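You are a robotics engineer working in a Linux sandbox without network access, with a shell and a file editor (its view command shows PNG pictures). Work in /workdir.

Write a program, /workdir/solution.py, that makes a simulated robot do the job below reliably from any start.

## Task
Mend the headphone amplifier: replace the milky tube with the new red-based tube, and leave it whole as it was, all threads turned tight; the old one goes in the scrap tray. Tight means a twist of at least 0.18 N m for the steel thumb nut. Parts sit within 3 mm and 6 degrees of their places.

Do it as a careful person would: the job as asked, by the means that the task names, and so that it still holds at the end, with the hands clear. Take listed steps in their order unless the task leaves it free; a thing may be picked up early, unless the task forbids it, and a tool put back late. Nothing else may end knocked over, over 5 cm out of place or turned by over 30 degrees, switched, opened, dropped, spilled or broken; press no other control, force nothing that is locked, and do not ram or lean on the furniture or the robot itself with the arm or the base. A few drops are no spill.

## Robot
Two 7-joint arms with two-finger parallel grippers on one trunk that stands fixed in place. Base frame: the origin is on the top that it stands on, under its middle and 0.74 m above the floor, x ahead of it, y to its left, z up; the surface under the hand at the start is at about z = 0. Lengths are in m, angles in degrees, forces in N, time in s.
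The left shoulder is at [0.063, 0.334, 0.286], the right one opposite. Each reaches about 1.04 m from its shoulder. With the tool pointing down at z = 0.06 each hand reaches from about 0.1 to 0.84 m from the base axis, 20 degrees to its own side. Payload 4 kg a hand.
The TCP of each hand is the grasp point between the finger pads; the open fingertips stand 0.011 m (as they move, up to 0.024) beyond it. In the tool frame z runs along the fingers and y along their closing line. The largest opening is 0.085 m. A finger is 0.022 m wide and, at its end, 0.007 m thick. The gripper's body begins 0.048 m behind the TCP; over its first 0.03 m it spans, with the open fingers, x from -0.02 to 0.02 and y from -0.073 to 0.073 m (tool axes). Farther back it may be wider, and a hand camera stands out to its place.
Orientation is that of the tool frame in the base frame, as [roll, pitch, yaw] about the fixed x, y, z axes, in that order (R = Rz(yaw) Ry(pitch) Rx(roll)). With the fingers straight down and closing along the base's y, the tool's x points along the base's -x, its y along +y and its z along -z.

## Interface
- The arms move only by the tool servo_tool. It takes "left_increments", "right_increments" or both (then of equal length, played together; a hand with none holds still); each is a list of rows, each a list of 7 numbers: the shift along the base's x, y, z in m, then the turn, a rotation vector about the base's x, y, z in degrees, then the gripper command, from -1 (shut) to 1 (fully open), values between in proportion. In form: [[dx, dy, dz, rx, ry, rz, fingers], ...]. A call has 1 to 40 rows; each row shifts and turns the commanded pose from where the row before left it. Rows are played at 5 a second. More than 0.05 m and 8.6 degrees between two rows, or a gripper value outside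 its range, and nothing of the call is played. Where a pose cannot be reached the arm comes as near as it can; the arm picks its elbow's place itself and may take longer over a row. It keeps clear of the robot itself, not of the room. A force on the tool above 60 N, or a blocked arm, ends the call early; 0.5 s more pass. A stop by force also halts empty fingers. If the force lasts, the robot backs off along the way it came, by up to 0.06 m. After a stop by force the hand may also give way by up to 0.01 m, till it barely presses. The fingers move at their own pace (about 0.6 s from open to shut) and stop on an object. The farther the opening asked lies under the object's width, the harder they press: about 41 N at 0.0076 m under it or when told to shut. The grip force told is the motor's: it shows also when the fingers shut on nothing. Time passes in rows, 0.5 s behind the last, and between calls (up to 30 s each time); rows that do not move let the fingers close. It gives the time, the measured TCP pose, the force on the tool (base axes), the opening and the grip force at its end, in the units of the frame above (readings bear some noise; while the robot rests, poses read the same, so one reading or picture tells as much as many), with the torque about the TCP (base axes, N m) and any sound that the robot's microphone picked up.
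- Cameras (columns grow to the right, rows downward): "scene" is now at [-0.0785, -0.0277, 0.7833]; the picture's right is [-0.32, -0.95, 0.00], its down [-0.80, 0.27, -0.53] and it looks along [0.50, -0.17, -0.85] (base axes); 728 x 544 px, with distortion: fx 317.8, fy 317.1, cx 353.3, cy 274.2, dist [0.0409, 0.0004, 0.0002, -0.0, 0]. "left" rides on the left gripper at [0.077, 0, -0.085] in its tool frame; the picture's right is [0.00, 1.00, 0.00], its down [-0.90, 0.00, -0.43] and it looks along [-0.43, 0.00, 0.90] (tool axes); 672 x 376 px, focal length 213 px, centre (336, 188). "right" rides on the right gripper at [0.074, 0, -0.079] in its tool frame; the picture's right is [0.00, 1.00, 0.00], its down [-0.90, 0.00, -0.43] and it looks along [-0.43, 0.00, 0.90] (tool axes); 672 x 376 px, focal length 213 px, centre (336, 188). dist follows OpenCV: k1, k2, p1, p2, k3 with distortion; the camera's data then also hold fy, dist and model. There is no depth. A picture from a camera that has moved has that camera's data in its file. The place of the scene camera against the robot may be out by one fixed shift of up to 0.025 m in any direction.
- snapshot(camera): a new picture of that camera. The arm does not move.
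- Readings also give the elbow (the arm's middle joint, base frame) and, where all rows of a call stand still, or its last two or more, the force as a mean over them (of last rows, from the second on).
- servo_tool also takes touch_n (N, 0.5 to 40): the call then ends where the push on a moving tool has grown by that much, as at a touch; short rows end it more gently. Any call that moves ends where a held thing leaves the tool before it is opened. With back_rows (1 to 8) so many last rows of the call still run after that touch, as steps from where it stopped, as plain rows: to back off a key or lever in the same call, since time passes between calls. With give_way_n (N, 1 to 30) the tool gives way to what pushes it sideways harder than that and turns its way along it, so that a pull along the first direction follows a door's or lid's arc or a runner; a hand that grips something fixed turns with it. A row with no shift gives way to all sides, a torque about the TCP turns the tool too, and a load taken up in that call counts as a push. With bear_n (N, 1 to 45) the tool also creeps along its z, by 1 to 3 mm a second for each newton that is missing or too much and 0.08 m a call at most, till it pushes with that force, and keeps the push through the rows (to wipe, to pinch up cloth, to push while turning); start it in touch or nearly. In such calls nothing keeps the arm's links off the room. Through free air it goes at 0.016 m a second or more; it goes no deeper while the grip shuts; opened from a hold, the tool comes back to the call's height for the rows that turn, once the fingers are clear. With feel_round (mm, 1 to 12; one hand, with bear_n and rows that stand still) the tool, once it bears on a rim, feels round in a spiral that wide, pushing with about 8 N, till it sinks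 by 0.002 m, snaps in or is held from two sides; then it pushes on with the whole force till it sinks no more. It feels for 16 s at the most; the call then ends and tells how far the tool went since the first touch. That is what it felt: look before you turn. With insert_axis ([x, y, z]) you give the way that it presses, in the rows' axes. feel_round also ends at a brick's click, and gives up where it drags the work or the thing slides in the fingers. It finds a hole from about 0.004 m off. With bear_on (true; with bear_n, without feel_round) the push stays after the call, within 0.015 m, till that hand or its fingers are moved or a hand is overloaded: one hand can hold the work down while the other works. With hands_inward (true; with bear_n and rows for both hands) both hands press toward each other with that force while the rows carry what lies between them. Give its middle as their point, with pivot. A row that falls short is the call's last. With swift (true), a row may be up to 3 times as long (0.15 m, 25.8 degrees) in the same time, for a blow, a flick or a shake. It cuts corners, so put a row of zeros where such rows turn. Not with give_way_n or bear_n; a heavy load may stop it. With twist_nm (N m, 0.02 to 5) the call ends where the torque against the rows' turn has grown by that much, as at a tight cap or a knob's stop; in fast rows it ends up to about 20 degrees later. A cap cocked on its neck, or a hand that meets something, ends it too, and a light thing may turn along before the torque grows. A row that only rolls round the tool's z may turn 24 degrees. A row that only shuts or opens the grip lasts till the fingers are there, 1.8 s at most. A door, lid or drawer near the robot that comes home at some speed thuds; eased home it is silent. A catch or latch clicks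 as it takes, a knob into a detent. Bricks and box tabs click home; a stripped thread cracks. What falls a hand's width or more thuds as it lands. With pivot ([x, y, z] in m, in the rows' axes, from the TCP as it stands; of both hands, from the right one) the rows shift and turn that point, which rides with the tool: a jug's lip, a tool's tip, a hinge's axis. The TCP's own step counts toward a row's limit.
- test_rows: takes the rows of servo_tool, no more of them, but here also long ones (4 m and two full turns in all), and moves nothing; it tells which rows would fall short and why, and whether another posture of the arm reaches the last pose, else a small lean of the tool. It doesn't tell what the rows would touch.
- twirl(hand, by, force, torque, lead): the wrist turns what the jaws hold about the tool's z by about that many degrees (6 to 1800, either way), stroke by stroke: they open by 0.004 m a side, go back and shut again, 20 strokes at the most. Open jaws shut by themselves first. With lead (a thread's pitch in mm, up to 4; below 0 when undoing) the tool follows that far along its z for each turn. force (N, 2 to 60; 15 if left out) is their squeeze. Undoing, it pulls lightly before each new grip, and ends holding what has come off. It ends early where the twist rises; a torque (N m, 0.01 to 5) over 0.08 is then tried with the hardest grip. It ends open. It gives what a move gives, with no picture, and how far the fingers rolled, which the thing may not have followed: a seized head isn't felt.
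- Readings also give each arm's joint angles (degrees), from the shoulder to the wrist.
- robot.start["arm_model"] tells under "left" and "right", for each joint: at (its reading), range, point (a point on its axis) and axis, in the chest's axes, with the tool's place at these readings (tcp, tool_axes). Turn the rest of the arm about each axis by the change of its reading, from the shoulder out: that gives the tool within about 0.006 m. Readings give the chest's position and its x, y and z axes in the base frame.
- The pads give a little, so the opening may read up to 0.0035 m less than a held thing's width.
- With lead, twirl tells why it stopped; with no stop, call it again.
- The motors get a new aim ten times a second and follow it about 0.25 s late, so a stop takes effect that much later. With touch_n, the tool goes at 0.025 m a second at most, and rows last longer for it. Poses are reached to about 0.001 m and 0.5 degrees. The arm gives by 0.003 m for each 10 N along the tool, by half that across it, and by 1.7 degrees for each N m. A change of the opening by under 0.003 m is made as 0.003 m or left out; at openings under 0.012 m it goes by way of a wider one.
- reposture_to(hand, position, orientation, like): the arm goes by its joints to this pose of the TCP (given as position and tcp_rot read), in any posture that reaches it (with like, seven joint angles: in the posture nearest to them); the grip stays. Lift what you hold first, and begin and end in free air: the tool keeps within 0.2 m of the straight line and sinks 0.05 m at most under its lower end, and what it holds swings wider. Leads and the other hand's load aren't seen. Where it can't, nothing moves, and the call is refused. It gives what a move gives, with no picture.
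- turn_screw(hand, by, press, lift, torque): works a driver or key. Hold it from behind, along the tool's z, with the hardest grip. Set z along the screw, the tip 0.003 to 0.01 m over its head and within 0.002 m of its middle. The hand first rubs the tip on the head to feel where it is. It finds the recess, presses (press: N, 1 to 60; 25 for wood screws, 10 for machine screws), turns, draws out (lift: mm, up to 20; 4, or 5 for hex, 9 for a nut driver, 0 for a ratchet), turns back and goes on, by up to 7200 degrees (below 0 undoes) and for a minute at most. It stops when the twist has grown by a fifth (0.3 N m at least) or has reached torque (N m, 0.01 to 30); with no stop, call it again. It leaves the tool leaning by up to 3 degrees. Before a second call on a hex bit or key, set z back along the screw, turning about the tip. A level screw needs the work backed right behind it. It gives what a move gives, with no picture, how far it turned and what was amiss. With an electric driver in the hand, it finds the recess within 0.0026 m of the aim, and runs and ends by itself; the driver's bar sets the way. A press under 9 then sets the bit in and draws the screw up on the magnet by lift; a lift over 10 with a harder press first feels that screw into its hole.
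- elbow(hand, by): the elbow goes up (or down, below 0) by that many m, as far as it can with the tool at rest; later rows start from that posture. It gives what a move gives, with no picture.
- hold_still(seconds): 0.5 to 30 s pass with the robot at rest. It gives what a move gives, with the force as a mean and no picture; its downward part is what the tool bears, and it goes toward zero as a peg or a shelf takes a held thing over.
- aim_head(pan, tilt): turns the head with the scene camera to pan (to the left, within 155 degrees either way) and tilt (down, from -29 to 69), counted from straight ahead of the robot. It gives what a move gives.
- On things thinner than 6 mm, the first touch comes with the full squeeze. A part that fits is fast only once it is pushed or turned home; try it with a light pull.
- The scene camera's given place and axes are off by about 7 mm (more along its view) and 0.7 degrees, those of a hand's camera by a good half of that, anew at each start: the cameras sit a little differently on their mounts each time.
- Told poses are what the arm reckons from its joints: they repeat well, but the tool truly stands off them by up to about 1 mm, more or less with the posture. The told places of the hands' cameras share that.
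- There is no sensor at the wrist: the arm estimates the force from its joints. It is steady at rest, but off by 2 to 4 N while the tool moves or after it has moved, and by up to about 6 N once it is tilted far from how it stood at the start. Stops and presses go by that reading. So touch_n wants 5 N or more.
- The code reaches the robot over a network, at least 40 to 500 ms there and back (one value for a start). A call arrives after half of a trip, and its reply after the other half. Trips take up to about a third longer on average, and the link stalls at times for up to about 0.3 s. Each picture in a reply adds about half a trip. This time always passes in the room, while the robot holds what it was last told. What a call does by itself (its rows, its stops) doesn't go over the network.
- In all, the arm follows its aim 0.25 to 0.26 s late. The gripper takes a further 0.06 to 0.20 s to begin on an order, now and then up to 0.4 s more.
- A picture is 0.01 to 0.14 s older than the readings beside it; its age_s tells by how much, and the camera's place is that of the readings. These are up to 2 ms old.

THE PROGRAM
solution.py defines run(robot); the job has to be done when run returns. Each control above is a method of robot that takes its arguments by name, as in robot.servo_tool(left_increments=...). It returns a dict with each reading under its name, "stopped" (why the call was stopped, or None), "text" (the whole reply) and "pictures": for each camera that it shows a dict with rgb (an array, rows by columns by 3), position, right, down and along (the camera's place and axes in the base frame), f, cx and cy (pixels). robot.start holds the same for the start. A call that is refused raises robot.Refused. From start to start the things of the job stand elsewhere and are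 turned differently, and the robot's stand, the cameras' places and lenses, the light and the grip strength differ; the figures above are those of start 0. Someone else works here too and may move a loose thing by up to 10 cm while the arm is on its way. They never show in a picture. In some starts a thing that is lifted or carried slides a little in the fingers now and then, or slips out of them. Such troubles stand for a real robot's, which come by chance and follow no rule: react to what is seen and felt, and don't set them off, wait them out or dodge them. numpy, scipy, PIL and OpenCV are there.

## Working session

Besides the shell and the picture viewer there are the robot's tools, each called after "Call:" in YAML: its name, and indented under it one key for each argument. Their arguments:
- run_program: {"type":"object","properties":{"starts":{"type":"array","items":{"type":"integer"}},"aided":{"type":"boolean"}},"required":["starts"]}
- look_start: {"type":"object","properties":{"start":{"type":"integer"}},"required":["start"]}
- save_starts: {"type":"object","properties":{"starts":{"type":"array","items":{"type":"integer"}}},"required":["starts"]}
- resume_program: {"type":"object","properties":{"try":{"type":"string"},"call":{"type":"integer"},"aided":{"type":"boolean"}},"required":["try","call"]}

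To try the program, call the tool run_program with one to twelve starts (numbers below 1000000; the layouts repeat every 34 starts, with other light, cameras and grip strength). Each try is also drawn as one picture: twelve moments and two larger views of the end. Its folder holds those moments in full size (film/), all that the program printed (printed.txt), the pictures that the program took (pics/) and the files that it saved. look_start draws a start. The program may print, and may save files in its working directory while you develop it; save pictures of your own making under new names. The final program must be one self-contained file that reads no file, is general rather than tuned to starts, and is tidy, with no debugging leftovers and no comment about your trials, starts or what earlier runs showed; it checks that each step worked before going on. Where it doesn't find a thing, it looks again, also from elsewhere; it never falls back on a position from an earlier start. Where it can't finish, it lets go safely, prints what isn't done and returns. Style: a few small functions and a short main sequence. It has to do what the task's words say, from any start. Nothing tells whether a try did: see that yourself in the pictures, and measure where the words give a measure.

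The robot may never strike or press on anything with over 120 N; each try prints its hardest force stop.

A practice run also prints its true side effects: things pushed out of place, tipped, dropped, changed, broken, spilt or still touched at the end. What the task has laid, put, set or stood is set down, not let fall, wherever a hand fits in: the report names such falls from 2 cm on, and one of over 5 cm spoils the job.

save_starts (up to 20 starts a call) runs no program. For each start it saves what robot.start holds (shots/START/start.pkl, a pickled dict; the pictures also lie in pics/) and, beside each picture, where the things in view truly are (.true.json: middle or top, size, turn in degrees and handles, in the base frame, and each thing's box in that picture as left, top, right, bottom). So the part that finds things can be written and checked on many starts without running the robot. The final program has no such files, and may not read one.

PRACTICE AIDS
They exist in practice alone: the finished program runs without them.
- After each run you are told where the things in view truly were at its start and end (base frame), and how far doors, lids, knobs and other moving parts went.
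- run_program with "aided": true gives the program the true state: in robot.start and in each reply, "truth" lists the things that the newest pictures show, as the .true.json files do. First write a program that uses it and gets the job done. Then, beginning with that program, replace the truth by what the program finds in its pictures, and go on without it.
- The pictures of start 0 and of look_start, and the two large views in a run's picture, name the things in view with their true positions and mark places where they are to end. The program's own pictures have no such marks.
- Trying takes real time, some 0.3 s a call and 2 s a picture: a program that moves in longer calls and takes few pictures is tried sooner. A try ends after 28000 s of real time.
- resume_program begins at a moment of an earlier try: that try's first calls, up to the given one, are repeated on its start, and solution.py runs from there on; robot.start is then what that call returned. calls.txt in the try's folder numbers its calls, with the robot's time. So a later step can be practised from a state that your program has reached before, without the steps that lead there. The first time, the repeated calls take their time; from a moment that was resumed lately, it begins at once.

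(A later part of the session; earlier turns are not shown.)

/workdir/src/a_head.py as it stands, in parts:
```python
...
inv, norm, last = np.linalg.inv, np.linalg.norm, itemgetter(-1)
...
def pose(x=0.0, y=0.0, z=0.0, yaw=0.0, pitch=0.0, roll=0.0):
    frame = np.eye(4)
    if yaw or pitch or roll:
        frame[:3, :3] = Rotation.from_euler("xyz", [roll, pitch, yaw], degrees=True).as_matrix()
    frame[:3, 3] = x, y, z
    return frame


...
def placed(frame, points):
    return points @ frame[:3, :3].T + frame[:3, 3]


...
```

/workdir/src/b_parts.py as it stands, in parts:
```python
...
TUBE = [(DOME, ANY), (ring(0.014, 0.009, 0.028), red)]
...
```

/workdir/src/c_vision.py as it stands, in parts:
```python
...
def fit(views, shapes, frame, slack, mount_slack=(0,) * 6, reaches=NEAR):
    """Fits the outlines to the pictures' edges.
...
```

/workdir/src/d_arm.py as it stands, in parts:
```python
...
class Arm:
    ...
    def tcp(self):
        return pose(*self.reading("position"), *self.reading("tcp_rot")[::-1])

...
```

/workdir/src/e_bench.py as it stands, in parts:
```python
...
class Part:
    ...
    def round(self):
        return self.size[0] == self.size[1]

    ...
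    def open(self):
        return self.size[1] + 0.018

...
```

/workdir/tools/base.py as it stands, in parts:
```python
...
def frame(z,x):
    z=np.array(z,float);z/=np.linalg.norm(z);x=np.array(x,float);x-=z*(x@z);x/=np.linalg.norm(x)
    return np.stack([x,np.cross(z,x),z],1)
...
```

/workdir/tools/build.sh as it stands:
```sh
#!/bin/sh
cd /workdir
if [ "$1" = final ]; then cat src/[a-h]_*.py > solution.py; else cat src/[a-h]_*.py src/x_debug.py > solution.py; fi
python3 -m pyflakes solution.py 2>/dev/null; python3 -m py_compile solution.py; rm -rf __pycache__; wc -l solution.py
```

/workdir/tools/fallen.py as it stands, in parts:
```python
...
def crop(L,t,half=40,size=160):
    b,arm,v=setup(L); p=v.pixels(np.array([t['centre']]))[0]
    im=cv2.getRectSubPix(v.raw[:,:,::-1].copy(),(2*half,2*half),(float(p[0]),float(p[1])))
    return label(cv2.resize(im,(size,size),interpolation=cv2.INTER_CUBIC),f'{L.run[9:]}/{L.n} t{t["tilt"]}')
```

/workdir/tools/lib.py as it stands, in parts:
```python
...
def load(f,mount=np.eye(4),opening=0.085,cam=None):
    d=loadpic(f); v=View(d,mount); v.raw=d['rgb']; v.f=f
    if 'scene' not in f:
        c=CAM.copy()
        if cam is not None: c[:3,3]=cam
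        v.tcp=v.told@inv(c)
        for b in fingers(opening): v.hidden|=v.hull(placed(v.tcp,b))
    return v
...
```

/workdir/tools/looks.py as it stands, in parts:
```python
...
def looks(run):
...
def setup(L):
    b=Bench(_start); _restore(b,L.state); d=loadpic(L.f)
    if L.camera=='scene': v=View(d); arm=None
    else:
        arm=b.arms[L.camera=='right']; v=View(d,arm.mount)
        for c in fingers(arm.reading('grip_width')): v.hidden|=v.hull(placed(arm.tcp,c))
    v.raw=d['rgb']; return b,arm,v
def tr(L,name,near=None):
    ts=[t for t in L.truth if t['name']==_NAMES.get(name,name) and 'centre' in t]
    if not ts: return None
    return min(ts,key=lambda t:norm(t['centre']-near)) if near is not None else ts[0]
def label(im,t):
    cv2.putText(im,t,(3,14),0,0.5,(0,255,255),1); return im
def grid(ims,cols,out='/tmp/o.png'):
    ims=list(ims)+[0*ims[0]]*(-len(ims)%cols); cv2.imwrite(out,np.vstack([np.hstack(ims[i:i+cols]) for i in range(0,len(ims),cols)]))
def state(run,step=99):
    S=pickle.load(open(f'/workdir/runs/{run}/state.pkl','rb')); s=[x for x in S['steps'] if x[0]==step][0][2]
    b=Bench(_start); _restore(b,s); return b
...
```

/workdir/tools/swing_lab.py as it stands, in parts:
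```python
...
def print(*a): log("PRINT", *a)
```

Call:
run_program:
  starts: [4,10,12,14,19,21]
  aided: true

```text
start 4: the program ran to its end; ended at 552 s after 324 calls; force stops 0; side effects: none; picture: runs/060_start4/film.png
truly, at the start (base frame, m): tube shield middle [0.366, -0.129, 0.097], turned 135.0 degrees; tube cage middle [0.366, -0.129, 0.105], turned 135.0 degrees; output tube middle [0.395, -0.159, 0.096], turned 135.0 degrees; output tube middle [0.336, -0.1, 0.096], turned 135.0 degrees; red-based tube middle [0.326, 0.056, 0.014], turned 32.0 degrees; steel thumb nut middle [0.416, -0.18, 0.158], turned 135.0 degrees; steel thumb nut middle [0.315, -0.078, 0.158], turned 135.0 degrees; scrap top [0.525, -0.278, 0.014], turned 135.0 degrees; headphone amplifier middle [0.343, -0.152, 0.085], turned 135.0 degrees; black project board middle [0.311, -0.184, 0.011], turned 135.0 degrees; scrap tray middle [0.525, -0.278, 0.023], turned 135.0 degrees
truly, at the end (base frame, m): tube cage middle [0.366, -0.129, 0.105], turned 135.0 degrees; red-based tube middle [0.423, -0.394, 0.046], turned 137.0 degrees; steel thumb nut middle [0.416, -0.18, 0.158], turned 135.0 degrees; steel thumb nut middle [0.315, -0.078, 0.158], turned 135.0 degrees; scrap top [0.525, -0.278, 0.014], turned 135.0 degrees; blue tape carton middle [0.279, -0.583, 0.009], turned 132.0 degrees; red tape carton middle [0.389, -0.7, 0.009], turned 139.0 degrees
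end 3 cpu 55

start 10: the program ran to its end; ended at 721 s after 451 calls; force stops 0; side effects: none; picture: runs/060_start10/film.png
truly, at the start (base frame, m): tube shield middle [0.233, 0.25, 0.097], turned -90.0 degrees; tube cage middle [0.233, 0.25, 0.105], turned -90.0 degrees; output tube middle [0.233, 0.292, 0.096], turned -90.0 degrees; output tube middle [0.233, 0.208, 0.096], turned -90.0 degrees; red-based tube middle [0.074, -0.073, 0.014], turned -141.0 degrees; steel thumb nut middle [0.233, 0.322, 0.158], turned -90.0 degrees; steel thumb nut middle [0.233, 0.178, 0.158], turned -90.0 degrees; scrap top [0.225, 0.468, 0.014], turned -90.0 degrees; headphone amplifier middle [0.265, 0.25, 0.085], turned -90.0 degrees; scrap tray middle [0.225, 0.468, 0.023], turned -90.0 degrees; black project board middle [0.31, 0.25, 0.011], turned -90.0 degrees; red tape carton middle [0.62, 0.67, 0.009], turned -86.0 degrees; amp leaflet middle [0.593, -0.15, 0.133], turned -90.0 degrees; blue tape carton middle [0.615, 0.51, 0.009], turned -93.0 degrees; orange cloth middle [0.36, 0.884, 0.018], its own corners [[0.347, 0.892, 0.001], [0.29, 0.798, 0.002], [0.383, 0.879, 0.003], [0.404, 1.013, -0.001]], 29% lying open
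truly, at the end (base frame, m): tube shield middle [0.233, 0.25, 0.097], turned -90.0 degrees; tube cage middle [0.233, 0.25, 0.105], turned -90.0 degrees; output tube middle [0.233, 0.208, 0.096], turned -90.0 degrees; red-based tube middle [0.359, -0.016, 0.046], turned -83.0 degrees; steel thumb nut middle [0.233, 0.322, 0.158], turned -90.0 degrees; steel thumb nut middle [0.233, 0.178, 0.158], turned -90.0 degrees; scrap top [0.225, 0.468, 0.014], turned -90.0 degrees; scrap tray middle [0.225, 0.468, 0.023], turned -90.0 degrees; white patch plug middle [-0.04, 0.813, 0.006], turned 0.0 degrees; small brown tray middle [0.148, -0.418, 0.009], turned -90.0 degrees
end 8 cpu 54

start 12: the program ran to its end; ended at 607 s after 349 calls; force stops 0; side effects: none; picture: runs/060_start12/film.png
truly, at the start (base frame, m): tube shield middle [0.183, -0.1, 0.097], turned -90.0 degrees; tube cage middle [0.183, -0.1, 0.105], turned -90.0 degrees; red-based tube middle [0.191, -0.301, 0.024], turned -2.0 degrees; steel thumb nut middle [0.183, -0.028, 0.158], turned -90.0 degrees; steel thumb nut middle [0.183, -0.172, 0.158], turned -90.0 degrees; scrap top [0.175, 0.118, 0.014], turned -90.0 degrees; amp leaflet middle [0.53, -0.487, 0.133], turned -91.0 degrees; blue tape carton middle [0.565, 0.16, 0.009], turned -93.0 degrees; headphone amplifier middle [0.215, -0.1, 0.085], turned -90.0 degrees; yellow band t-shirt middle [0.273, -0.665, 0.035], its own corners (two of the hem, then the upper outer ends) [[0.193, -0.659, 0.002], [0.272, -0.639, 0.001], [0.291, -0.763, 0.001], [0.213, -0.592, 0.003]], the middle of its top edge [0.366, -0.717, 0.002], 18% lying open
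truly, at the end (base frame, m): tube shield middle [0.183, -0.1, 0.097], turned -90.0 degrees; tube cage middle [0.183, -0.1, 0.105], turned -90.0 degrees; output tube middle [0.183, -0.058, 0.096], turned -90.0 degrees; red-based tube middle [0.366, 0.12, 0.046], turned -93.0 degrees; steel thumb nut middle [0.183, -0.028, 0.158], turned -90.0 degrees; steel thumb nut middle [0.183, -0.172, 0.158], turned -90.0 degrees; scrap top [0.175, 0.118, 0.014], turned -90.0 degrees; yellow band t-shirt middle [0.273, -0.665, 0.035], its own corners (two of the hem, then the upper outer ends) [[0.193, -0.659, 0.002], [0.272, -0.639, 0.001], [0.291, -0.763, 0.001], [0.213, -0.592, 0.003]], the middle of its top edge [0.366, -0.717, 0.002], 18% lying open; blue patch plug middle [0.02, 0.607, 0.006], turned 0.0 degrees; small brown tray middle [0.098, -0.768, 0.009], turned -90.0 degrees; orange patch lead middle [0.07, 0.563, 0.003]; blue patch plug middle [-0.02, 0.607, 0.006], turned 0.0 degrees; purple patch lead middle [0.14, 0.508, 0.003]; blue patch lead middle [0.0, 0.507, 0.003]; orange patch plug middle [0.05, 0.463, 0.006], turned 0.0 degrees; orange cloth middle [0.31, 0.534, 0.018], its own corners [[0.297, 0.542, 0.001], [0.24, 0.448, 0.002], [0.333, 0.529, 0.003], [0.354, 0.663, -0.001]], 29% lying open
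end 5 cpu 41

start 14: the program ran to its end; ended at 488 s after 337 calls; force stops 0; side effects: none; picture: runs/060_start14/film.png
truly, at the start (base frame, m): tube shield middle [0.183, -0.1, 0.097], turned -90.0 degrees; tube cage middle [0.183, -0.1, 0.105], turned -90.0 degrees; output tube middle [0.183, -0.058, 0.096], turned -90.0 degrees; red-based tube middle [0.072, -0.226, 0.014], turned -111.0 degrees; steel thumb nut middle [0.183, -0.028, 0.158], turned -90.0 degrees; steel thumb nut middle [0.183, -0.172, 0.158], turned -90.0 degrees; scrap top [0.175, 0.118, 0.014], turned -90.0 degrees; headphone amplifier middle [0.215, -0.1, 0.085], turned -90.0 degrees; blue tape carton middle [0.565, 0.16, 0.009], turned -93.0 degrees; black project board middle [0.26, -0.1, 0.011], turned -90.0 degrees; amp leaflet middle [0.532, -0.565, 0.133], turned -91.0 degrees
truly, at the end (base frame, m): tube shield middle [0.183, -0.1, 0.097], turned -90.0 degrees; tube cage middle [0.183, -0.1, 0.105], turned -90.0 degrees; output tube middle [0.183, -0.058, 0.096], turned -90.0 degrees; red-based tube middle [0.357, 0.116, 0.046], turned -111.0 degrees; steel thumb nut middle [0.183, -0.028, 0.158], turned -90.0 degrees; steel thumb nut middle [0.183, -0.172, 0.158], turned -90.0 degrees; scrap top [0.175, 0.118, 0.014], turned -90.0 degrees; yellow band t-shirt middle [0.273, -0.665, 0.035], its own corners (two of the hem, then the upper outer ends) [[0.193, -0.659, 0.002], [0.272, -0.639, 0.001], [0.291, -0.763, 0.001], [0.213, -0.592, 0.003]], the middle of its top edge [0.366, -0.717, 0.002], 18% lying open; small brown tray middle [0.098, -0.768, 0.009], turned -90.0 degrees; blue patch plug middle [0.02, 0.607, 0.006], turned 0.0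 degrees; orange patch lead middle [0.07, 0.563, 0.003]; blue patch plug middle [-0.02, 0.607, 0.006], turned 0.0 degrees; blue patch lead middle [0.0, 0.507, 0.003]; orange patch plug middle [0.05, 0.463, 0.006], turned 0.0 degrees; orange cloth middle [0.31, 0.534, 0.018], its own corners [[0.297, 0.542, 0.001], [0.24, 0.448, 0.002], [0.333, 0.529, 0.003], [0.354, 0.663, -0.001]], 29% lying open; white patch lead middle [-0.07, 0.562, 0.003]
end 4 cpu 42

start 19: the program ran to its end; ended at 472 s after 333 calls; force stops 0; side effects: none; picture: runs/060_start19/film.png
truly, at the start (base frame, m): tube shield middle [0.366, -0.129, 0.097], turned 135.0 degrees; tube cage middle [0.366, -0.129, 0.105], turned 135.0 degrees; output tube middle [0.395, -0.159, 0.096], turned 135.0 degrees; output tube middle [0.336, -0.1, 0.096], turned 135.0 degrees; red-based tube middle [0.303, 0.068, 0.014], turned 12.0 degrees; steel thumb nut middle [0.417, -0.18, 0.158], turned 135.0 degrees; steel thumb nut middle [0.315, -0.078, 0.158], turned 135.0 degrees; scrap top [0.525, -0.278, 0.014], turned 135.0 degrees; headphone amplifier middle [0.343, -0.152, 0.085], turned 135.0 degrees; blue tape carton middle [0.279, -0.583, 0.009], turned 132.0 degrees; scrap tray middle [0.525, -0.278, 0.023], turned 135.0 degrees; red tape carton middle [0.389, -0.7, 0.009], turned 139.0 degrees; black project board middle [0.311, -0.184, 0.011], turned 135.0 degrees
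truly, at the end (base frame, m): tube cage middle [0.366, -0.129, 0.105], turned 135.0 degrees; output tube middle [0.395, -0.159, 0.096], turned 135.0 degrees; red-based tube middle [0.425, -0.398, 0.046], turned -79.0 degrees; steel thumb nut middle [0.417, -0.18, 0.158], turned 135.0 degrees; steel thumb nut middle [0.315, -0.078, 0.158], turned 135.0 degrees; scrap top [0.525, -0.278, 0.014], turned 135.0 degrees; blue tape carton middle [0.279, -0.583, 0.009], turned 132.0 degrees; red tape carton middle [0.389, -0.7, 0.009], turned 139.0 degrees
end 4 cpu 37

start 21: the program ran to its end; ended at 603 s after 338 calls; force stops 0; side effects: none; picture: runs/060_start21/film.png
truly, at the start (base frame, m): tube shield middle [0.233, 0.25, 0.097], turned -90.0 degrees; tube cage middle [0.233, 0.25, 0.105], turned -90.0 degrees; red-based tube middle [0.14, 0.017, 0.014], turned 91.0 degrees; steel thumb nut middle [0.233, 0.322, 0.158], turned -90.0 degrees; steel thumb nut middle [0.233, 0.178, 0.158], turned -90.0 degrees; amp leaflet middle [0.578, -0.111, 0.133], turned -86.0 degrees; blue tape carton middle [0.615, 0.51, 0.009], turned -93.0 degrees; red tape carton middle [0.62, 0.67, 0.009], turned -86.0 degrees; scrap tray middle [0.225, 0.468, 0.023], turned -90.0 degrees; headphone amplifier middle [0.265, 0.25, 0.085], turned -90.0 degrees; black project board middle [0.31, 0.25, 0.011], turned -90.0 degrees
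truly, at the end (base frame, m): tube shield middle [0.233, 0.25, 0.097], turned -90.0 degrees; tube cage middle [0.233, 0.25, 0.105], turned -90.0 degrees; red-based tube middle [0.303, -0.012, 0.046], turned 143.0 degrees; steel thumb nut middle [0.233, 0.322, 0.158], turned -90.0 degrees; steel thumb nut middle [0.233, 0.178, 0.158], turned -90.0 degrees; scrap top [0.225, 0.468, 0.014], turned -90.0 degrees; orange patch plug middle [0.1, 0.813, 0.006], turned 0.0 degrees; white patch plug middle [0.0, 0.813, 0.006], turned 0.0 degrees; scrap tray middle [0.225, 0.468, 0.023], turned -90.0 degrees; blue patch lead middle [0.05, 0.857, 0.003]; white patch plug middle [-0.04, 0.813, 0.006], turned 0.0 degrees; small brown tray middle [0.148, -0.418, 0.009], turned -90.0 degrees; orange patch lead middle [0.12, 0.913, 0.003]
end 4 cpu 35
```

```bash
cd /workdir && tools/build.sh && cat > tools/swings.py <<'E'
exec(open('/workdir/tools/fallen.py').read())
def swings():
    out=[]
    for s in (4,10,12,14,19,21):
        run=f'060_start{s}'; D=pickle.load(open(f'/workdir/runs/{run}/data.pkl','rb')); Ls=looks(run)
        for d in D:
            L=Ls[d['pic']-1]; t=tr(L,'new tube')
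            if t is not None: out.append((L,t,d))
    return out
E
cat > /tmp/a.py <<'E'
exec(open('/workdir/tools/swings.py').read())
S=swings(); print(len(S)); ims=[]
for L,t,d in S:
    b,arm,v=setup(L); e=(placed(arm.carried,np.array([0,0,0.0355]))-t['centre'])*1000
    if t['tilt']>2 or norm(e)>3: print(L.run,L.n,L.camera,t['tilt'],e.round(),round(d['lean']),d['yaw'],round(d['back'],3))
    ims.append((d['yaw'],d['lean'],label(crop(L,t,70,170),'') ,d))
ims.sort(key=lambda i:i[:2])
sel=ims[::max(len(ims)//21,1)][:21]
grid([cv2.putText(i[2],f"{i[0]} {i[1]:.0f} {i[3]['along']*1000:.0f} {i[3]['back']*1000:.0f}",(3,163),0,0.45,(0,255,0),1) for i in sel],7)
print(collections.Counter((d['yaw'],L.camera==L.state['arm']) for L,t,d in S))
E
python3 /tmp/a.py; grep -h "LAB\|PRINT" runs/060*/log.txt | cut -c1-100 | head -20
```

```text
1466 solution.py
84
060_start4 13 left 1 [-5.  2. -0.] 39 180 0.019
060_start4 21 left 2 [-4.  2. -1.] 41 180 0.022
060_start4 29 left 0 [-4.  2. -0.] 42 180 0.016
060_start4 41 left 1 [1. 3. 0.] 31 180 0.02
060_start4 45 left 0 [-4.  1.  0.] 37 180 0.019
060_start4 61 left 1 [ 1.  3. -0.] 32 180 0.018
060_start4 65 left 1 [ 0.  4. -1.] 54 0 0.014
060_start10 22 left 2 [-2. -4. -0.] 34 180 0.018
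060_start10 26 left 1 [-3. -2. -1.] 49 180 0.012
060_start10 30 left 0 [-2. -2.  0.] 57 180 0.017
060_start10 36 left 1 [ 3.  7. -1.] 60 0 0.016
060_start10 40 left 1 [4. 6. 1.] 53 0 0.02
060_start10 69 left 2 [-3. -2. -0.] 37 180 0.024
060_start14 37 right 1 [-3.  3.  6.] 67 0 0.022
060_start14 44 left 0 [2. 2. 0.] 58 180 0.015
060_start19 31 left 0 [ 4. -1.  0.] 36 180 0.022
060_start19 70 right 0 [ 0. -1. 10.] 57 180 0.02
060_start21 29 left 0 [3. 3. 0.] 47 0 0.021
Counter({(np.int64(0), True): 30, (np.int64(180), True): 29, (np.int64(180), False): 13, (np.int64(0), False): 12})
[278] LAB the new tube is not where it was
[334] LAB the new tube is not where it was
[362] LAB the new tube is not where it was
[409] LAB the new tube is not where it was
[420] LAB the new tube is not where it was
[450] LAB the new tube is not where it was
[558] LAB the new tube is not where it was
[623] LAB the new tube is not where it was
[629] LAB the new tube is not where it was
[636] LAB the new tube is not where it was
[708] PRINT Stopped: lab over. Not done: open the amplifier, scrap the milky tube, put the new tube 
[258] LAB the new tube is not where it was
[335] LAB the new tube is not where it was
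[370] LAB the new tube is not where it was
[592] PRINT Stopped: lab over. Not done: open the amplifier, scrap the milky tube, put the new tube 
[291] LAB the new tube is not where it was
[474] PRINT Stopped: lab over. Not done: open the amplifier, scrap the milky tube, put the new tube 
[210] LAB the new tube is not where it was
[285] LAB the new tube is not where it was
[461] PRINT Stopped: lab over. Not done: open the amplifier, scrap the milky tube, put the new tube 
```

View /tmp/o.png

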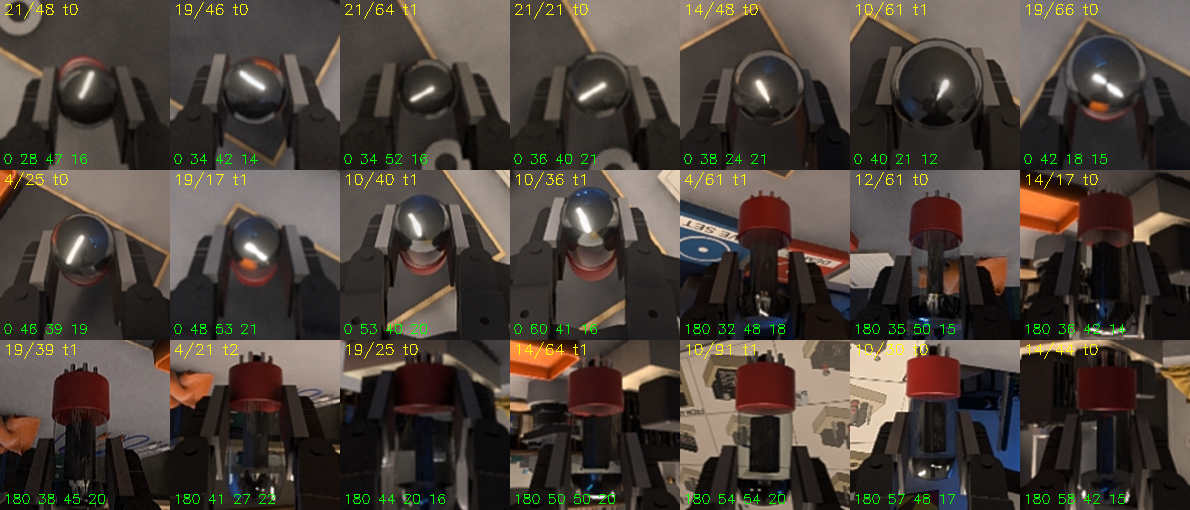

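```bash
cd /workdir && cat > /tmp/a.py <<'E'
exec(open('/workdir/tools/swings.py').read())
S=swings(); rng=np.random.default_rng(0)
data=[]
for L,t,d in S:
    b,arm,v=setup(L); data.append((L,t,d,arm,v))
pickle.dump([(L.run,L.n,L.camera==L.state['arm'],t,d,arm.tcp,arm.hold,v.__dict__) for L,t,d,arm,v in data],open('/tmp/sw.pkl','wb'))
def tilt_err(frame,tcp):   # signed, about the closing axis; the truth is upright
    return np.degrees(np.arcsin(np.cross([0,0,1],frame[:3,2])@tcp[:3,1]))
res=collections.defaultdict(list)
for L,t,d,arm,v in data:
    pivot=arm.tcp@pose(z=0.017); inside=inv(pivot)@arm.carried
    shapes=[(placed(inside,c),tone) for c,tone in TUBE]
    for name,sh in (('tube',shapes),('base',shapes[1:])):
        f,_,s=fit([v],sh,pivot,(0.004,0.003,0.004,0,8,0))
        res[name,int(d['yaw']),L.camera==L.state['arm']].append((tilt_err(f@inside,arm.tcp),s))
for k,r in sorted(res.items()):
    r=np.array(r); print(k,len(r),'mean %.1f sd %.1f max %.1f'%(r[:,0].mean(),r[:,0].std(),abs(r[:,0]).max()),'sup',np.percentile(r[:,1],[0,25,50,100]).round(2))
E
python3 /tmp/a.py
```

```text
('base', 0, False) 12 mean 0.2 sd 1.6 max 4.3 sup [0.03 0.26 0.35 0.43]
('base', 0, True) 30 mean 0.1 sd 0.7 max 1.4 sup [0.   0.01 0.17 0.39]
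('base', 180, False) 13 mean -1.6 sd 3.1 max 7.2 sup [0.35 0.52 0.55 0.63]
('base', 180, True) 29 mean 0.4 sd 1.4 max 3.6 sup [0.15 0.51 0.62 0.73]
('tube', 0, False) 12 mean -0.6 sd 0.8 max 1.6 sup [0.21 0.5  0.58 0.7 ]
('tube', 0, True) 30 mean -0.2 sd 1.6 max 4.3 sup [0.36 0.52 0.6  0.73]
('tube', 180, False) 13 mean -1.2 sd 3.7 max 6.3 sup [0.26 0.36 0.44 0.57]
('tube', 180, True) 29 mean 0.7 sd 2.5 max 6.1 sup [0.17 0.43 0.53 0.66]
```

```bash
cd /workdir && cat tools/build.sh && wc -l src/*.py && cat src/a_head.py src/b_parts.py src/c_vision.py
```

```text
#!/bin/sh
cd /workdir
if [ "$1" = final ]; then cat src/[a-h]_*.py > solution.py; else cat src/[a-h]_*.py src/x_debug.py > solution.py; fi
python3 -m pyflakes solution.py 2>/dev/null; python3 -m py_compile solution.py; rm -rf __pycache__; wc -l solution.py
   68 src/a_head.py
   89 src/b_parts.py
  179 src/c_vision.py
  139 src/d_arm.py
  213 src/e_bench.py
  215 src/f_finding.py
  322 src/g_handling.py
  119 src/h_main.py
  122 src/x_debug.py
 1466 total
"""Mend the headphone amplifier: swap its milky tube for the new red-based one.

Poses are 4 x 4 matrices, lengths are metres and angles are degrees. The amplifier's
frame lies on the table under the middle socket, x along the cage, y to the rear.
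"""
from contextlib import suppress
from copy import copy
from dataclasses import dataclass
from itertools import chain, islice, product
from operator import itemgetter

import cv2
import numpy as np
from scipy.optimize import differential_evolution
from scipy.spatial.transform import Rotation

inv, norm, last = np.linalg.inv, np.linalg.norm, itemgetter(-1)


class Trouble(Exception):
    """A step did not work."""


# ---------------------------------------------------------------- poses

def pose(x=0.0, y=0.0, z=0.0, yaw=0.0, pitch=0.0, roll=0.0):
    frame = np.eye(4)
    if yaw or pitch or roll:
        frame[:3, :3] = Rotation.from_euler("xyz", [roll, pitch, yaw], degrees=True).as_matrix()
    frame[:3, 3] = x, y, z
    return frame


def moved(frame, shift=(0, 0, 0), turn=(0, 0, 0)):
    """The frame shifted along, and turned about, the base's axes."""
    frame = frame.copy()
    frame[:3, :3] = cv2.Rodrigues(np.radians(turn))[0] @ frame[:3, :3]
    frame[:3, 3] += shift
    return frame


def raised(frame, by):
    return moved(frame, (0, 0, by))


def step_between(a, b):
    """The shift and the turn that take frame a to frame b."""
    return b[:3, 3] - a[:3, 3], Rotation.from_matrix(b[:3, :3] @ a[:3, :3].T).as_rotvec(degrees=True)


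def placed(frame, points):
    return points @ frame[:3, :3].T + frame[:3, 3]


def wrapped(angle):
    return (angle + 180) % 360 - 180


def heading(vector):
    return np.degrees(np.arctan2(vector[1], vector[0]))


def downward(x=0.0, y=0.0, z=0.0, yaw=0.0, pitch=0.0, roll=0.0):
    """A tool pose with the fingers down and the camera on the side of yaw.

    Pitch leans the hand toward its camera, roll along the fingers' closing line.
    """
    return pose(x, y, z, yaw, pitch, roll) @ np.diag([1.0, -1, -1, 1])


# ---------------------------------------------------------------- what things look like

def ring(radius, *heights, x=0.0, y=0.0):
    angles = np.radians(np.arange(0, 360, 10))
    return np.array([[x + radius * np.cos(a), y + radius * np.sin(a), z] for z in heights for a in angles])


def block(length, width, *heights, x=0.0, y=0.0):
    return np.array([[x + i * length / 2, y + j * width / 2, z] for z in heights for i in (-1, 1) for j in (-1, 1)])


def rounded(corners, radius):
    ball = np.vstack([ring(np.cos(a), np.sin(a))[::3] for a in np.radians(np.arange(-90, 91, 30))])
    inner = corners - radius * np.sign(corners - corners.mean(0))
    return (inner[:, None] + radius * ball).reshape(-1, 3)


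def bright(rgb):
    return rgb.mean(-1)


def dark(rgb):
    return -rgb.mean(-1)


def red(rgb):
    return 0.5 * np.maximum(rgb[..., 0] - 2 * rgb[..., 1] + rgb[..., 1:].min(-1), 0)


def not_red(rgb):
    return -red(rgb)


def blue(rgb):
    return 0.5 * (rgb[..., 2] - rgb[..., 0])


def orange(rgb):
    return 0.25 * (rgb[..., 0] - rgb[..., 2])


ANY = None
POST, BOARD_TOP, GREY_RING = 0.072, 0.010, (0.248, -0.013)

NUTS_ON = [(ring(0.0126, 0.166, x=x), bright) for x in (-POST, POST)]
CAGE_ON = [(block(0.178, 0.056, 0.151), ANY), (block(0.178, 0.056, 0.059, 0.151), dark)]
CHASSIS = [(rounded(block(0.0695, 0.0473, 0.05, 0.115, x=x, y=0.0784), 0.006), dark) for x in (-0.05, 0.05)] + [
    (rounded(block(0.22, 0.1483, 0.01, 0.0598, y=0.033), 0.003), bright)]
MAT = [(block(0.5705, 0.26, BOARD_TOP, y=0.077), dark)]
WHOLE = NUTS_ON + CAGE_ON + CHASSIS + MAT
TRAY = [(rounded(block(0.13, 0.10, 0.0, 0.025), 0.005), orange)]
NUT = [(ring(0.0032, 0.015), dark), (ring(0.0126, 0.015), bright)]
HEAD = ring(0.0128, 0.004, 0.015)
TUMBLED_NUT = ((90, [(HEAD[HEAD[:, 0] < -0.008], bright), (HEAD, bright), (ring(0.006, 0, 0.004), bright)]),
               (180, [(ring(0.0032, 0, 0.0001), dark), (ring(0.0126, 0.004, 0.0041), bright)]))
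CAGE = [(block(0.178, 0.056, 0.092), ANY), (block(0.178, 0.056, 0, 0.092), ANY)]
BAR = [(block(0.162, 0.018, 0, 0.008), blue)]
SHIELD = [(ring(0.0085, 0.076), ANY), (ring(0.019, 0.076), ANY), (ring(0.019, 0, 0.076), ANY)]
TUMBLED_SHIELD = ((90, [(ring(0.019, 0, 0.076), bright)]), (180, [(ring(0.0175, 0, 0.0001), dark), SHIELD[2]]))
DOME = np.vstack([ring(0.0128, 0.058, 0.062), ring(0.007, 0.071)])
TUBE = [(DOME, ANY), (ring(0.014, 0.009, 0.028), red)]
LYING_TUBE = [(ring(0.014, 0.028), not_red), TUBE[1]]
OUTPUT_TUBES = [ring(0.015, 0.06, 0.131, x=x) for x in (-0.042, 0.042)]
FITTINGS = [(DOME + [x, 0, 0.06], ANY) for x in (-0.042, 0.042)] + [(ring(0.004, 0.06, 0.159, x=x), ANY) for x in (-POST, POST)]


def fingertip(opening):
    return 0.0245 - 1.85 * opening**2


def fingers(opening):
    """The corners of both fingers, and of the palm, in the tool frame."""
    tip, pad = fingertip(opening), opening / 2
    finger = np.vstack([block(0.023, 0.009, tip, tip - 0.04, y=pad + 0.0045),
                        block(0.026, 0.02, tip - 0.05, y=pad + 0.02),
                        block(0.04, 0.055, -0.075, y=0.045)])
    return [finger, finger * [1, -1, 1], block(0.04, 0.06, -0.06, -0.075)]


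def hand_balls(opening):
    """Balls (x, y, z, radius) that cover the hand and the wrist, in the tool frame."""
    tip, pad = fingertip(opening), opening / 2
    half = [(*corner, 0) for corner in block(0.022, 0.007, tip, tip - 0.015, y=pad + 0.0035)] + [
        (0, pad + 0.01, tip - 0.033, 0.015), (0, pad + 0.018, tip - 0.051, 0.018), (0, 0.05, -0.075, 0.025),
        (0.08, 0, -0.09, 0.03), (-0.045, 0, -0.085, 0.02), (0.052, 0.025, -0.155, 0.028),
        (0, 0, -0.11, 0.045), (0, 0, -0.17, 0.06), (0, 0, -0.24, 0.06), (0, 0, -0.31, 0.06)]
    return np.vstack([half, np.multiply(half, [1, -1, 1, 1])])


# ---------------------------------------------------------------- seeing

NEAR, FAR = (6, 4, 3, 2, 1.5, 1.5), (10, 8, 6, 4, 3, 2, 1.5, 1.5)


class View:
    """A picture, its camera, and a mask of the pixels in which something else is in the way."""

    def __init__(self, picture, mount=np.eye(4)):
        self.told = pose(*picture["position"])
        self.told[:3, :3] = Rotation.from_matrix(np.transpose([picture[k] for k in ("right", "down", "along")])).as_matrix()
        self.mount = mount
        self.focal = np.array([picture["f"], picture.get("fy", picture["f"])])
        self.centre = np.array([picture["cx"], picture["cy"]])
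        self.bend = picture.get("dist", (0, 0))[:2]
        self.rgb = cv2.GaussianBlur(np.float32(picture["rgb"]), (0, 0), 0.7)
        self.hidden = np.ones(self.rgb.shape[:2], np.uint8)
        self.hidden[3:-3, 3:-3] = 0
        self.busy = 0 * self.hidden

    @property
    def eye(self):
        return (self.told @ self.mount)[:3, 3]

    def pixels(self, points, nudge=np.eye(4)):
        seen = placed(inv(self.told @ self.mount @ nudge), points)
        flat = seen[..., :2] / np.maximum(seen[..., 2:], 0.01)
        square = (flat**2).sum(-1, keepdims=True)
        return np.float32(flat * (1 + self.bend[0] * square + self.bend[1] * square**2) * self.focal + self.centre)

    def plan(self, centre, height, cells, cell):
        """The plane at this height as seen from above, and where it is in plain view."""
        grid = np.mgrid[-cells:cells + 1, -cells:cells + 1].T * cell + centre[:2]
        pixels = self.pixels(np.dstack([grid, np.full(grid.shape[:2], height)]))
        return sampled(self.rgb, pixels), sampled(self.hidden, pixels) == 0

    def hull(self, points):
        """A mask of the pixels that a convex body covers."""
        mask, hull = 0 * self.hidden, cv2.convexHull(self.pixels(points).clip(-1e4, 1e4).round().astype(np.int32))
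        return cv2.polylines(cv2.fillConvexPoly(mask, hull, 1), [hull], True, 1, 4)

    def without(self, *bodies):
        view = copy(self)
        view.hidden = np.max([self.hidden, *map(self.hull, bodies)], 0)
        return view


def sampled(image, pixels):
    return cv2.remap(image, np.float32(pixels), None, cv2.INTER_LINEAR, borderMode=cv2.BORDER_REPLICATE)


def outline(corners, flat, spacing):
    """Points spaced along the outline of a convex body whose corners appear at flat, and its outward normals there."""
    first = cv2.convexHull(np.float32(flat), returnPoints=False)[:, 0]
    second = np.roll(first, -1)
    sides = flat[second] - flat[first]
    ends = np.r_[0, norm(sides, axis=1).cumsum()]
    count = int(np.clip(ends[-1] / spacing, 12, 200))
    side, share = divmod(np.interp((np.arange(count) + 0.5) * ends[-1] / count, ends, np.arange(len(ends))), 1)
    side, share = side.astype(int), share[:, None]
    normals = sides[side, ::-1] * [1, -1]
    return corners[first[side]] * (1 - share) + corners[second[side]] * share, normals / norm(normals, axis=1)[:, None]


def edges(view, shapes, frame, reach):
    """Looks, up to reach pixels away, for the edges of the shapes, of which each hides those after it.

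    Returns for each visible outline point its place in the frame, its normal, the pixel of the
    nearest strong edge and how clear that edge is, from 0 to 1.
    """
    mask, steps, found = view.hidden.copy(), np.arange(-reach - 1, reach + 1.1, 0.5), [np.zeros((0, 8))]
    for corners, tone in shapes:
        if np.ptp(corners[:, 2]) == 0 and placed(inv(frame), view.eye)[2] < corners[0, 2]:
            continue
        points, normals = outline(corners, view.pixels(placed(frame, corners)), 3)
        pixels = view.pixels(placed(frame, points))
        visible = sampled(mask, pixels[None])[0] == 0
        mask |= view.hull(placed(frame, corners))
        line = pixels[:, None] + steps[:, None] * normals[:, None]
        before, after = (sampled(view.rgb, line + sign * normals[:, None, ::-1] * [1, -1]) for sign in (-1, 1))
        if tone:
            before, after = tone(before), tone(after)
        rise, drift = -np.gradient(before + after, axis=1), (after - before) / 2
        if not tone:
            rise, drift = norm(rise, axis=2) / 1.7, norm(drift, axis=2) / 1.7
        rows, peak = np.arange(len(points)), 1 + (rise * np.exp(-(steps / (reach + 1))**2))[:, 1:-1].argmax(1)
        low, top, high = (rise[rows, peak + k] for k in (-1, 0, 1))
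        offset = steps[peak] + np.clip((high - low) / np.maximum(4 * (2 * top - low - high), 1e-6), -0.5, 0.5)
        clear = np.maximum(top, 0)**2 / (top**2 + 4 * drift[rows, peak]**2 + 4)
        found.append(np.c_[points, normals, pixels + offset[:, None] * normals, clear][visible])
    return np.hsplit(np.vstack(found), [3, 5, 7])


def nudge(values):
    return pose(*values[:3], *values[:2:-1])


def fit(views, shapes, frame, slack, mount_slack=(0,) * 6, reaches=NEAR):
    """Fits the outlines to the pictures' edges.

    The slack tells how far the frame may be off along and about its x, y and z. Returns the
    frame, the correction of the camera's mount and the share of the outlines that was seen.
    """
    scale, state = np.r_[slack, mount_slack], np.zeros(12)

    def errors(state):
        now, mount = frame @ nudge((state * scale)[:6]), nudge((state * scale)[6:])
        return np.concatenate([((view.pixels(placed(now, points), mount) - pixels) * normals).sum(1)
                               for view, (points, normals, pixels, _) in zip(views, found)])

    mounts = [view.mount for view in views]
    for reach in reaches:
        for view, mount in zip(views, mounts):
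            view.mount = mount @ nudge((state * scale)[6:])
        found = [edges(view, shapes, frame @ nudge((state * scale)[:6]), reach) for view in views]
        for view, mount in zip(views, mounts):
            view.mount = mount
        clear = np.vstack([item[3] for item in found])[:, 0]
        error = errors(state)
        slopes = np.transpose([(errors(state + 0.01 * unit) - error) / 0.01 if size else 0 * error for unit, size in zip(np.eye(12), scale)])
        for _ in range(4):
            weight = clear / (1 + (3 * error / reach)**2)**2
            step = -np.linalg.solve(slopes.T * weight @ slopes + np.eye(12), slopes.T * weight @ error + state)
            state, error = state + step, error + slopes @ step
    support = (clear / (1 + error**4)).sum() / (len(clear) + 5)
    return frame @ nudge((state * scale)[:6]), nudge((state * scale)[6:]), support


def search(view, shapes, frame, radius, turns=(0,), cell=0.0015, count=4):
    """The likeliest frames within radius of the given one, turned about the vertical by one of turns."""
    bodies = [placed(frame, corners) - [*frame[:2, 3], 0] for corners, _ in shapes]
    inner, border = int(radius / cell), int(max(norm(body[:, :2], axis=1).max() for body in bodies) / cell) + 2
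    size, scores = 2 * inner + 1, np.zeros((len(turns), 2 * inner + 1, 2 * inner + 1), np.float32)
    for body, (_, tone) in zip(bodies, shapes):
        points, normals = outline(body, body[:, :2] / (1 - body[:, 2:]), 4 * cell)
        plan, visible = view.plan(frame[:3, 3], points[:, 2].mean(), inner + border, cell)
        plan = cv2.GaussianBlur((tone or bright)(plan), (0, 0), 1)
        fall = -np.gradient(plan, axis=1) - 1j * np.gradient(plan, axis=0)
        power = 1 if tone else 2
        fall = np.complex64((fall / np.hypot(abs(fall), 2 / power**2))**power * visible)
        for score, turn in zip(scores, np.exp(1j * np.radians(turns))):
            for place, normal in zip(points[:, :2] @ [1, 1j] * turn / cell, normals @ [1, 1j] * turn):
                column, row = border + round(place.real), border + round(place.imag)
                score += (fall[row:row + size, column:column + size] * np.complex64(normal.conjugate()**power)).real
    frames = []
    for _ in range(count):
        turn, row, column = np.unravel_index(scores.argmax(), scores.shape)
        frames.append(moved(frame, ((column - inner) * cell, (row - inner) * cell, 0), (0, 0, turns[turn])))
        scores[max(turn - 3, 0):turn + 4, max(row - 6, 0):row + 7, max(column - 6, 0):column + 7] = -np.inf
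    return frames


def redness(rgb):
    return np.clip(red(rgb) / (bright(rgb) + 10) / 0.4 - 0.2, 0, 1)


def red_patches(view, centre, radius, height):
    """The middles of the red patches that are about as large as the base of a tube."""
    cells, cell = int(radius / 0.001), 0.001
    plan, visible = view.plan(centre, height, cells, cell)
    mask = cv2.morphologyEx(np.uint8((redness(plan) > 0.55) & visible), cv2.MORPH_CLOSE, np.ones((5, 5)))
    for contour in cv2.findContours(mask, cv2.RETR_EXTERNAL, cv2.CHAIN_APPROX_NONE)[0]:
        sides, area = cv2.minAreaRect(contour)[1], cv2.moments(contour)
        if 7 < min(sides) < 42 and 20 < max(sides) < 95 and area["m00"] > 80:
            yield np.r_[centre[:2] + (np.array([area["m10"], area["m01"]]) / area["m00"] - cells) * cell, height]


def tube_match(view, patch, yaw, pitch):
    """Where the base's middle is if a tube turned this way makes the red patch, how red its base is and how glassy its bulb."""
    frame, side = pose(*patch, yaw, pitch), ring(0.014, *np.linspace(-0.0095, 0.0095, 9))
    facing = np.maximum((side * [1, 1, 0]) @ frame[:3, :3].T @ (view.eye - patch), 1e-12)
    rays = placed(frame, side) - view.eye
    frame[:3, 3] += patch - view.eye - np.average(rays * (patch[2] - view.eye[2]) / rays[:, 2:], 0, facing)
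    base = np.average(redness(sampled(view.rgb, view.pixels(placed(frame, side))[None]))[0], 0, facing)
    glass = view.pixels(placed(frame, np.mgrid[0:1, -0.012:0.0121:0.002, 0.02:0.051:0.002][:, 0].T))
    steps = abs(np.diff(np.log(bright(sampled(view.rgb, glass)) + 10), axis=1)) * (sampled(view.hidden | view.busy, glass) == 0)[:, 1:]
    return frame[:3, 3], base, 10 * np.minimum(steps, 0.1).mean()
```

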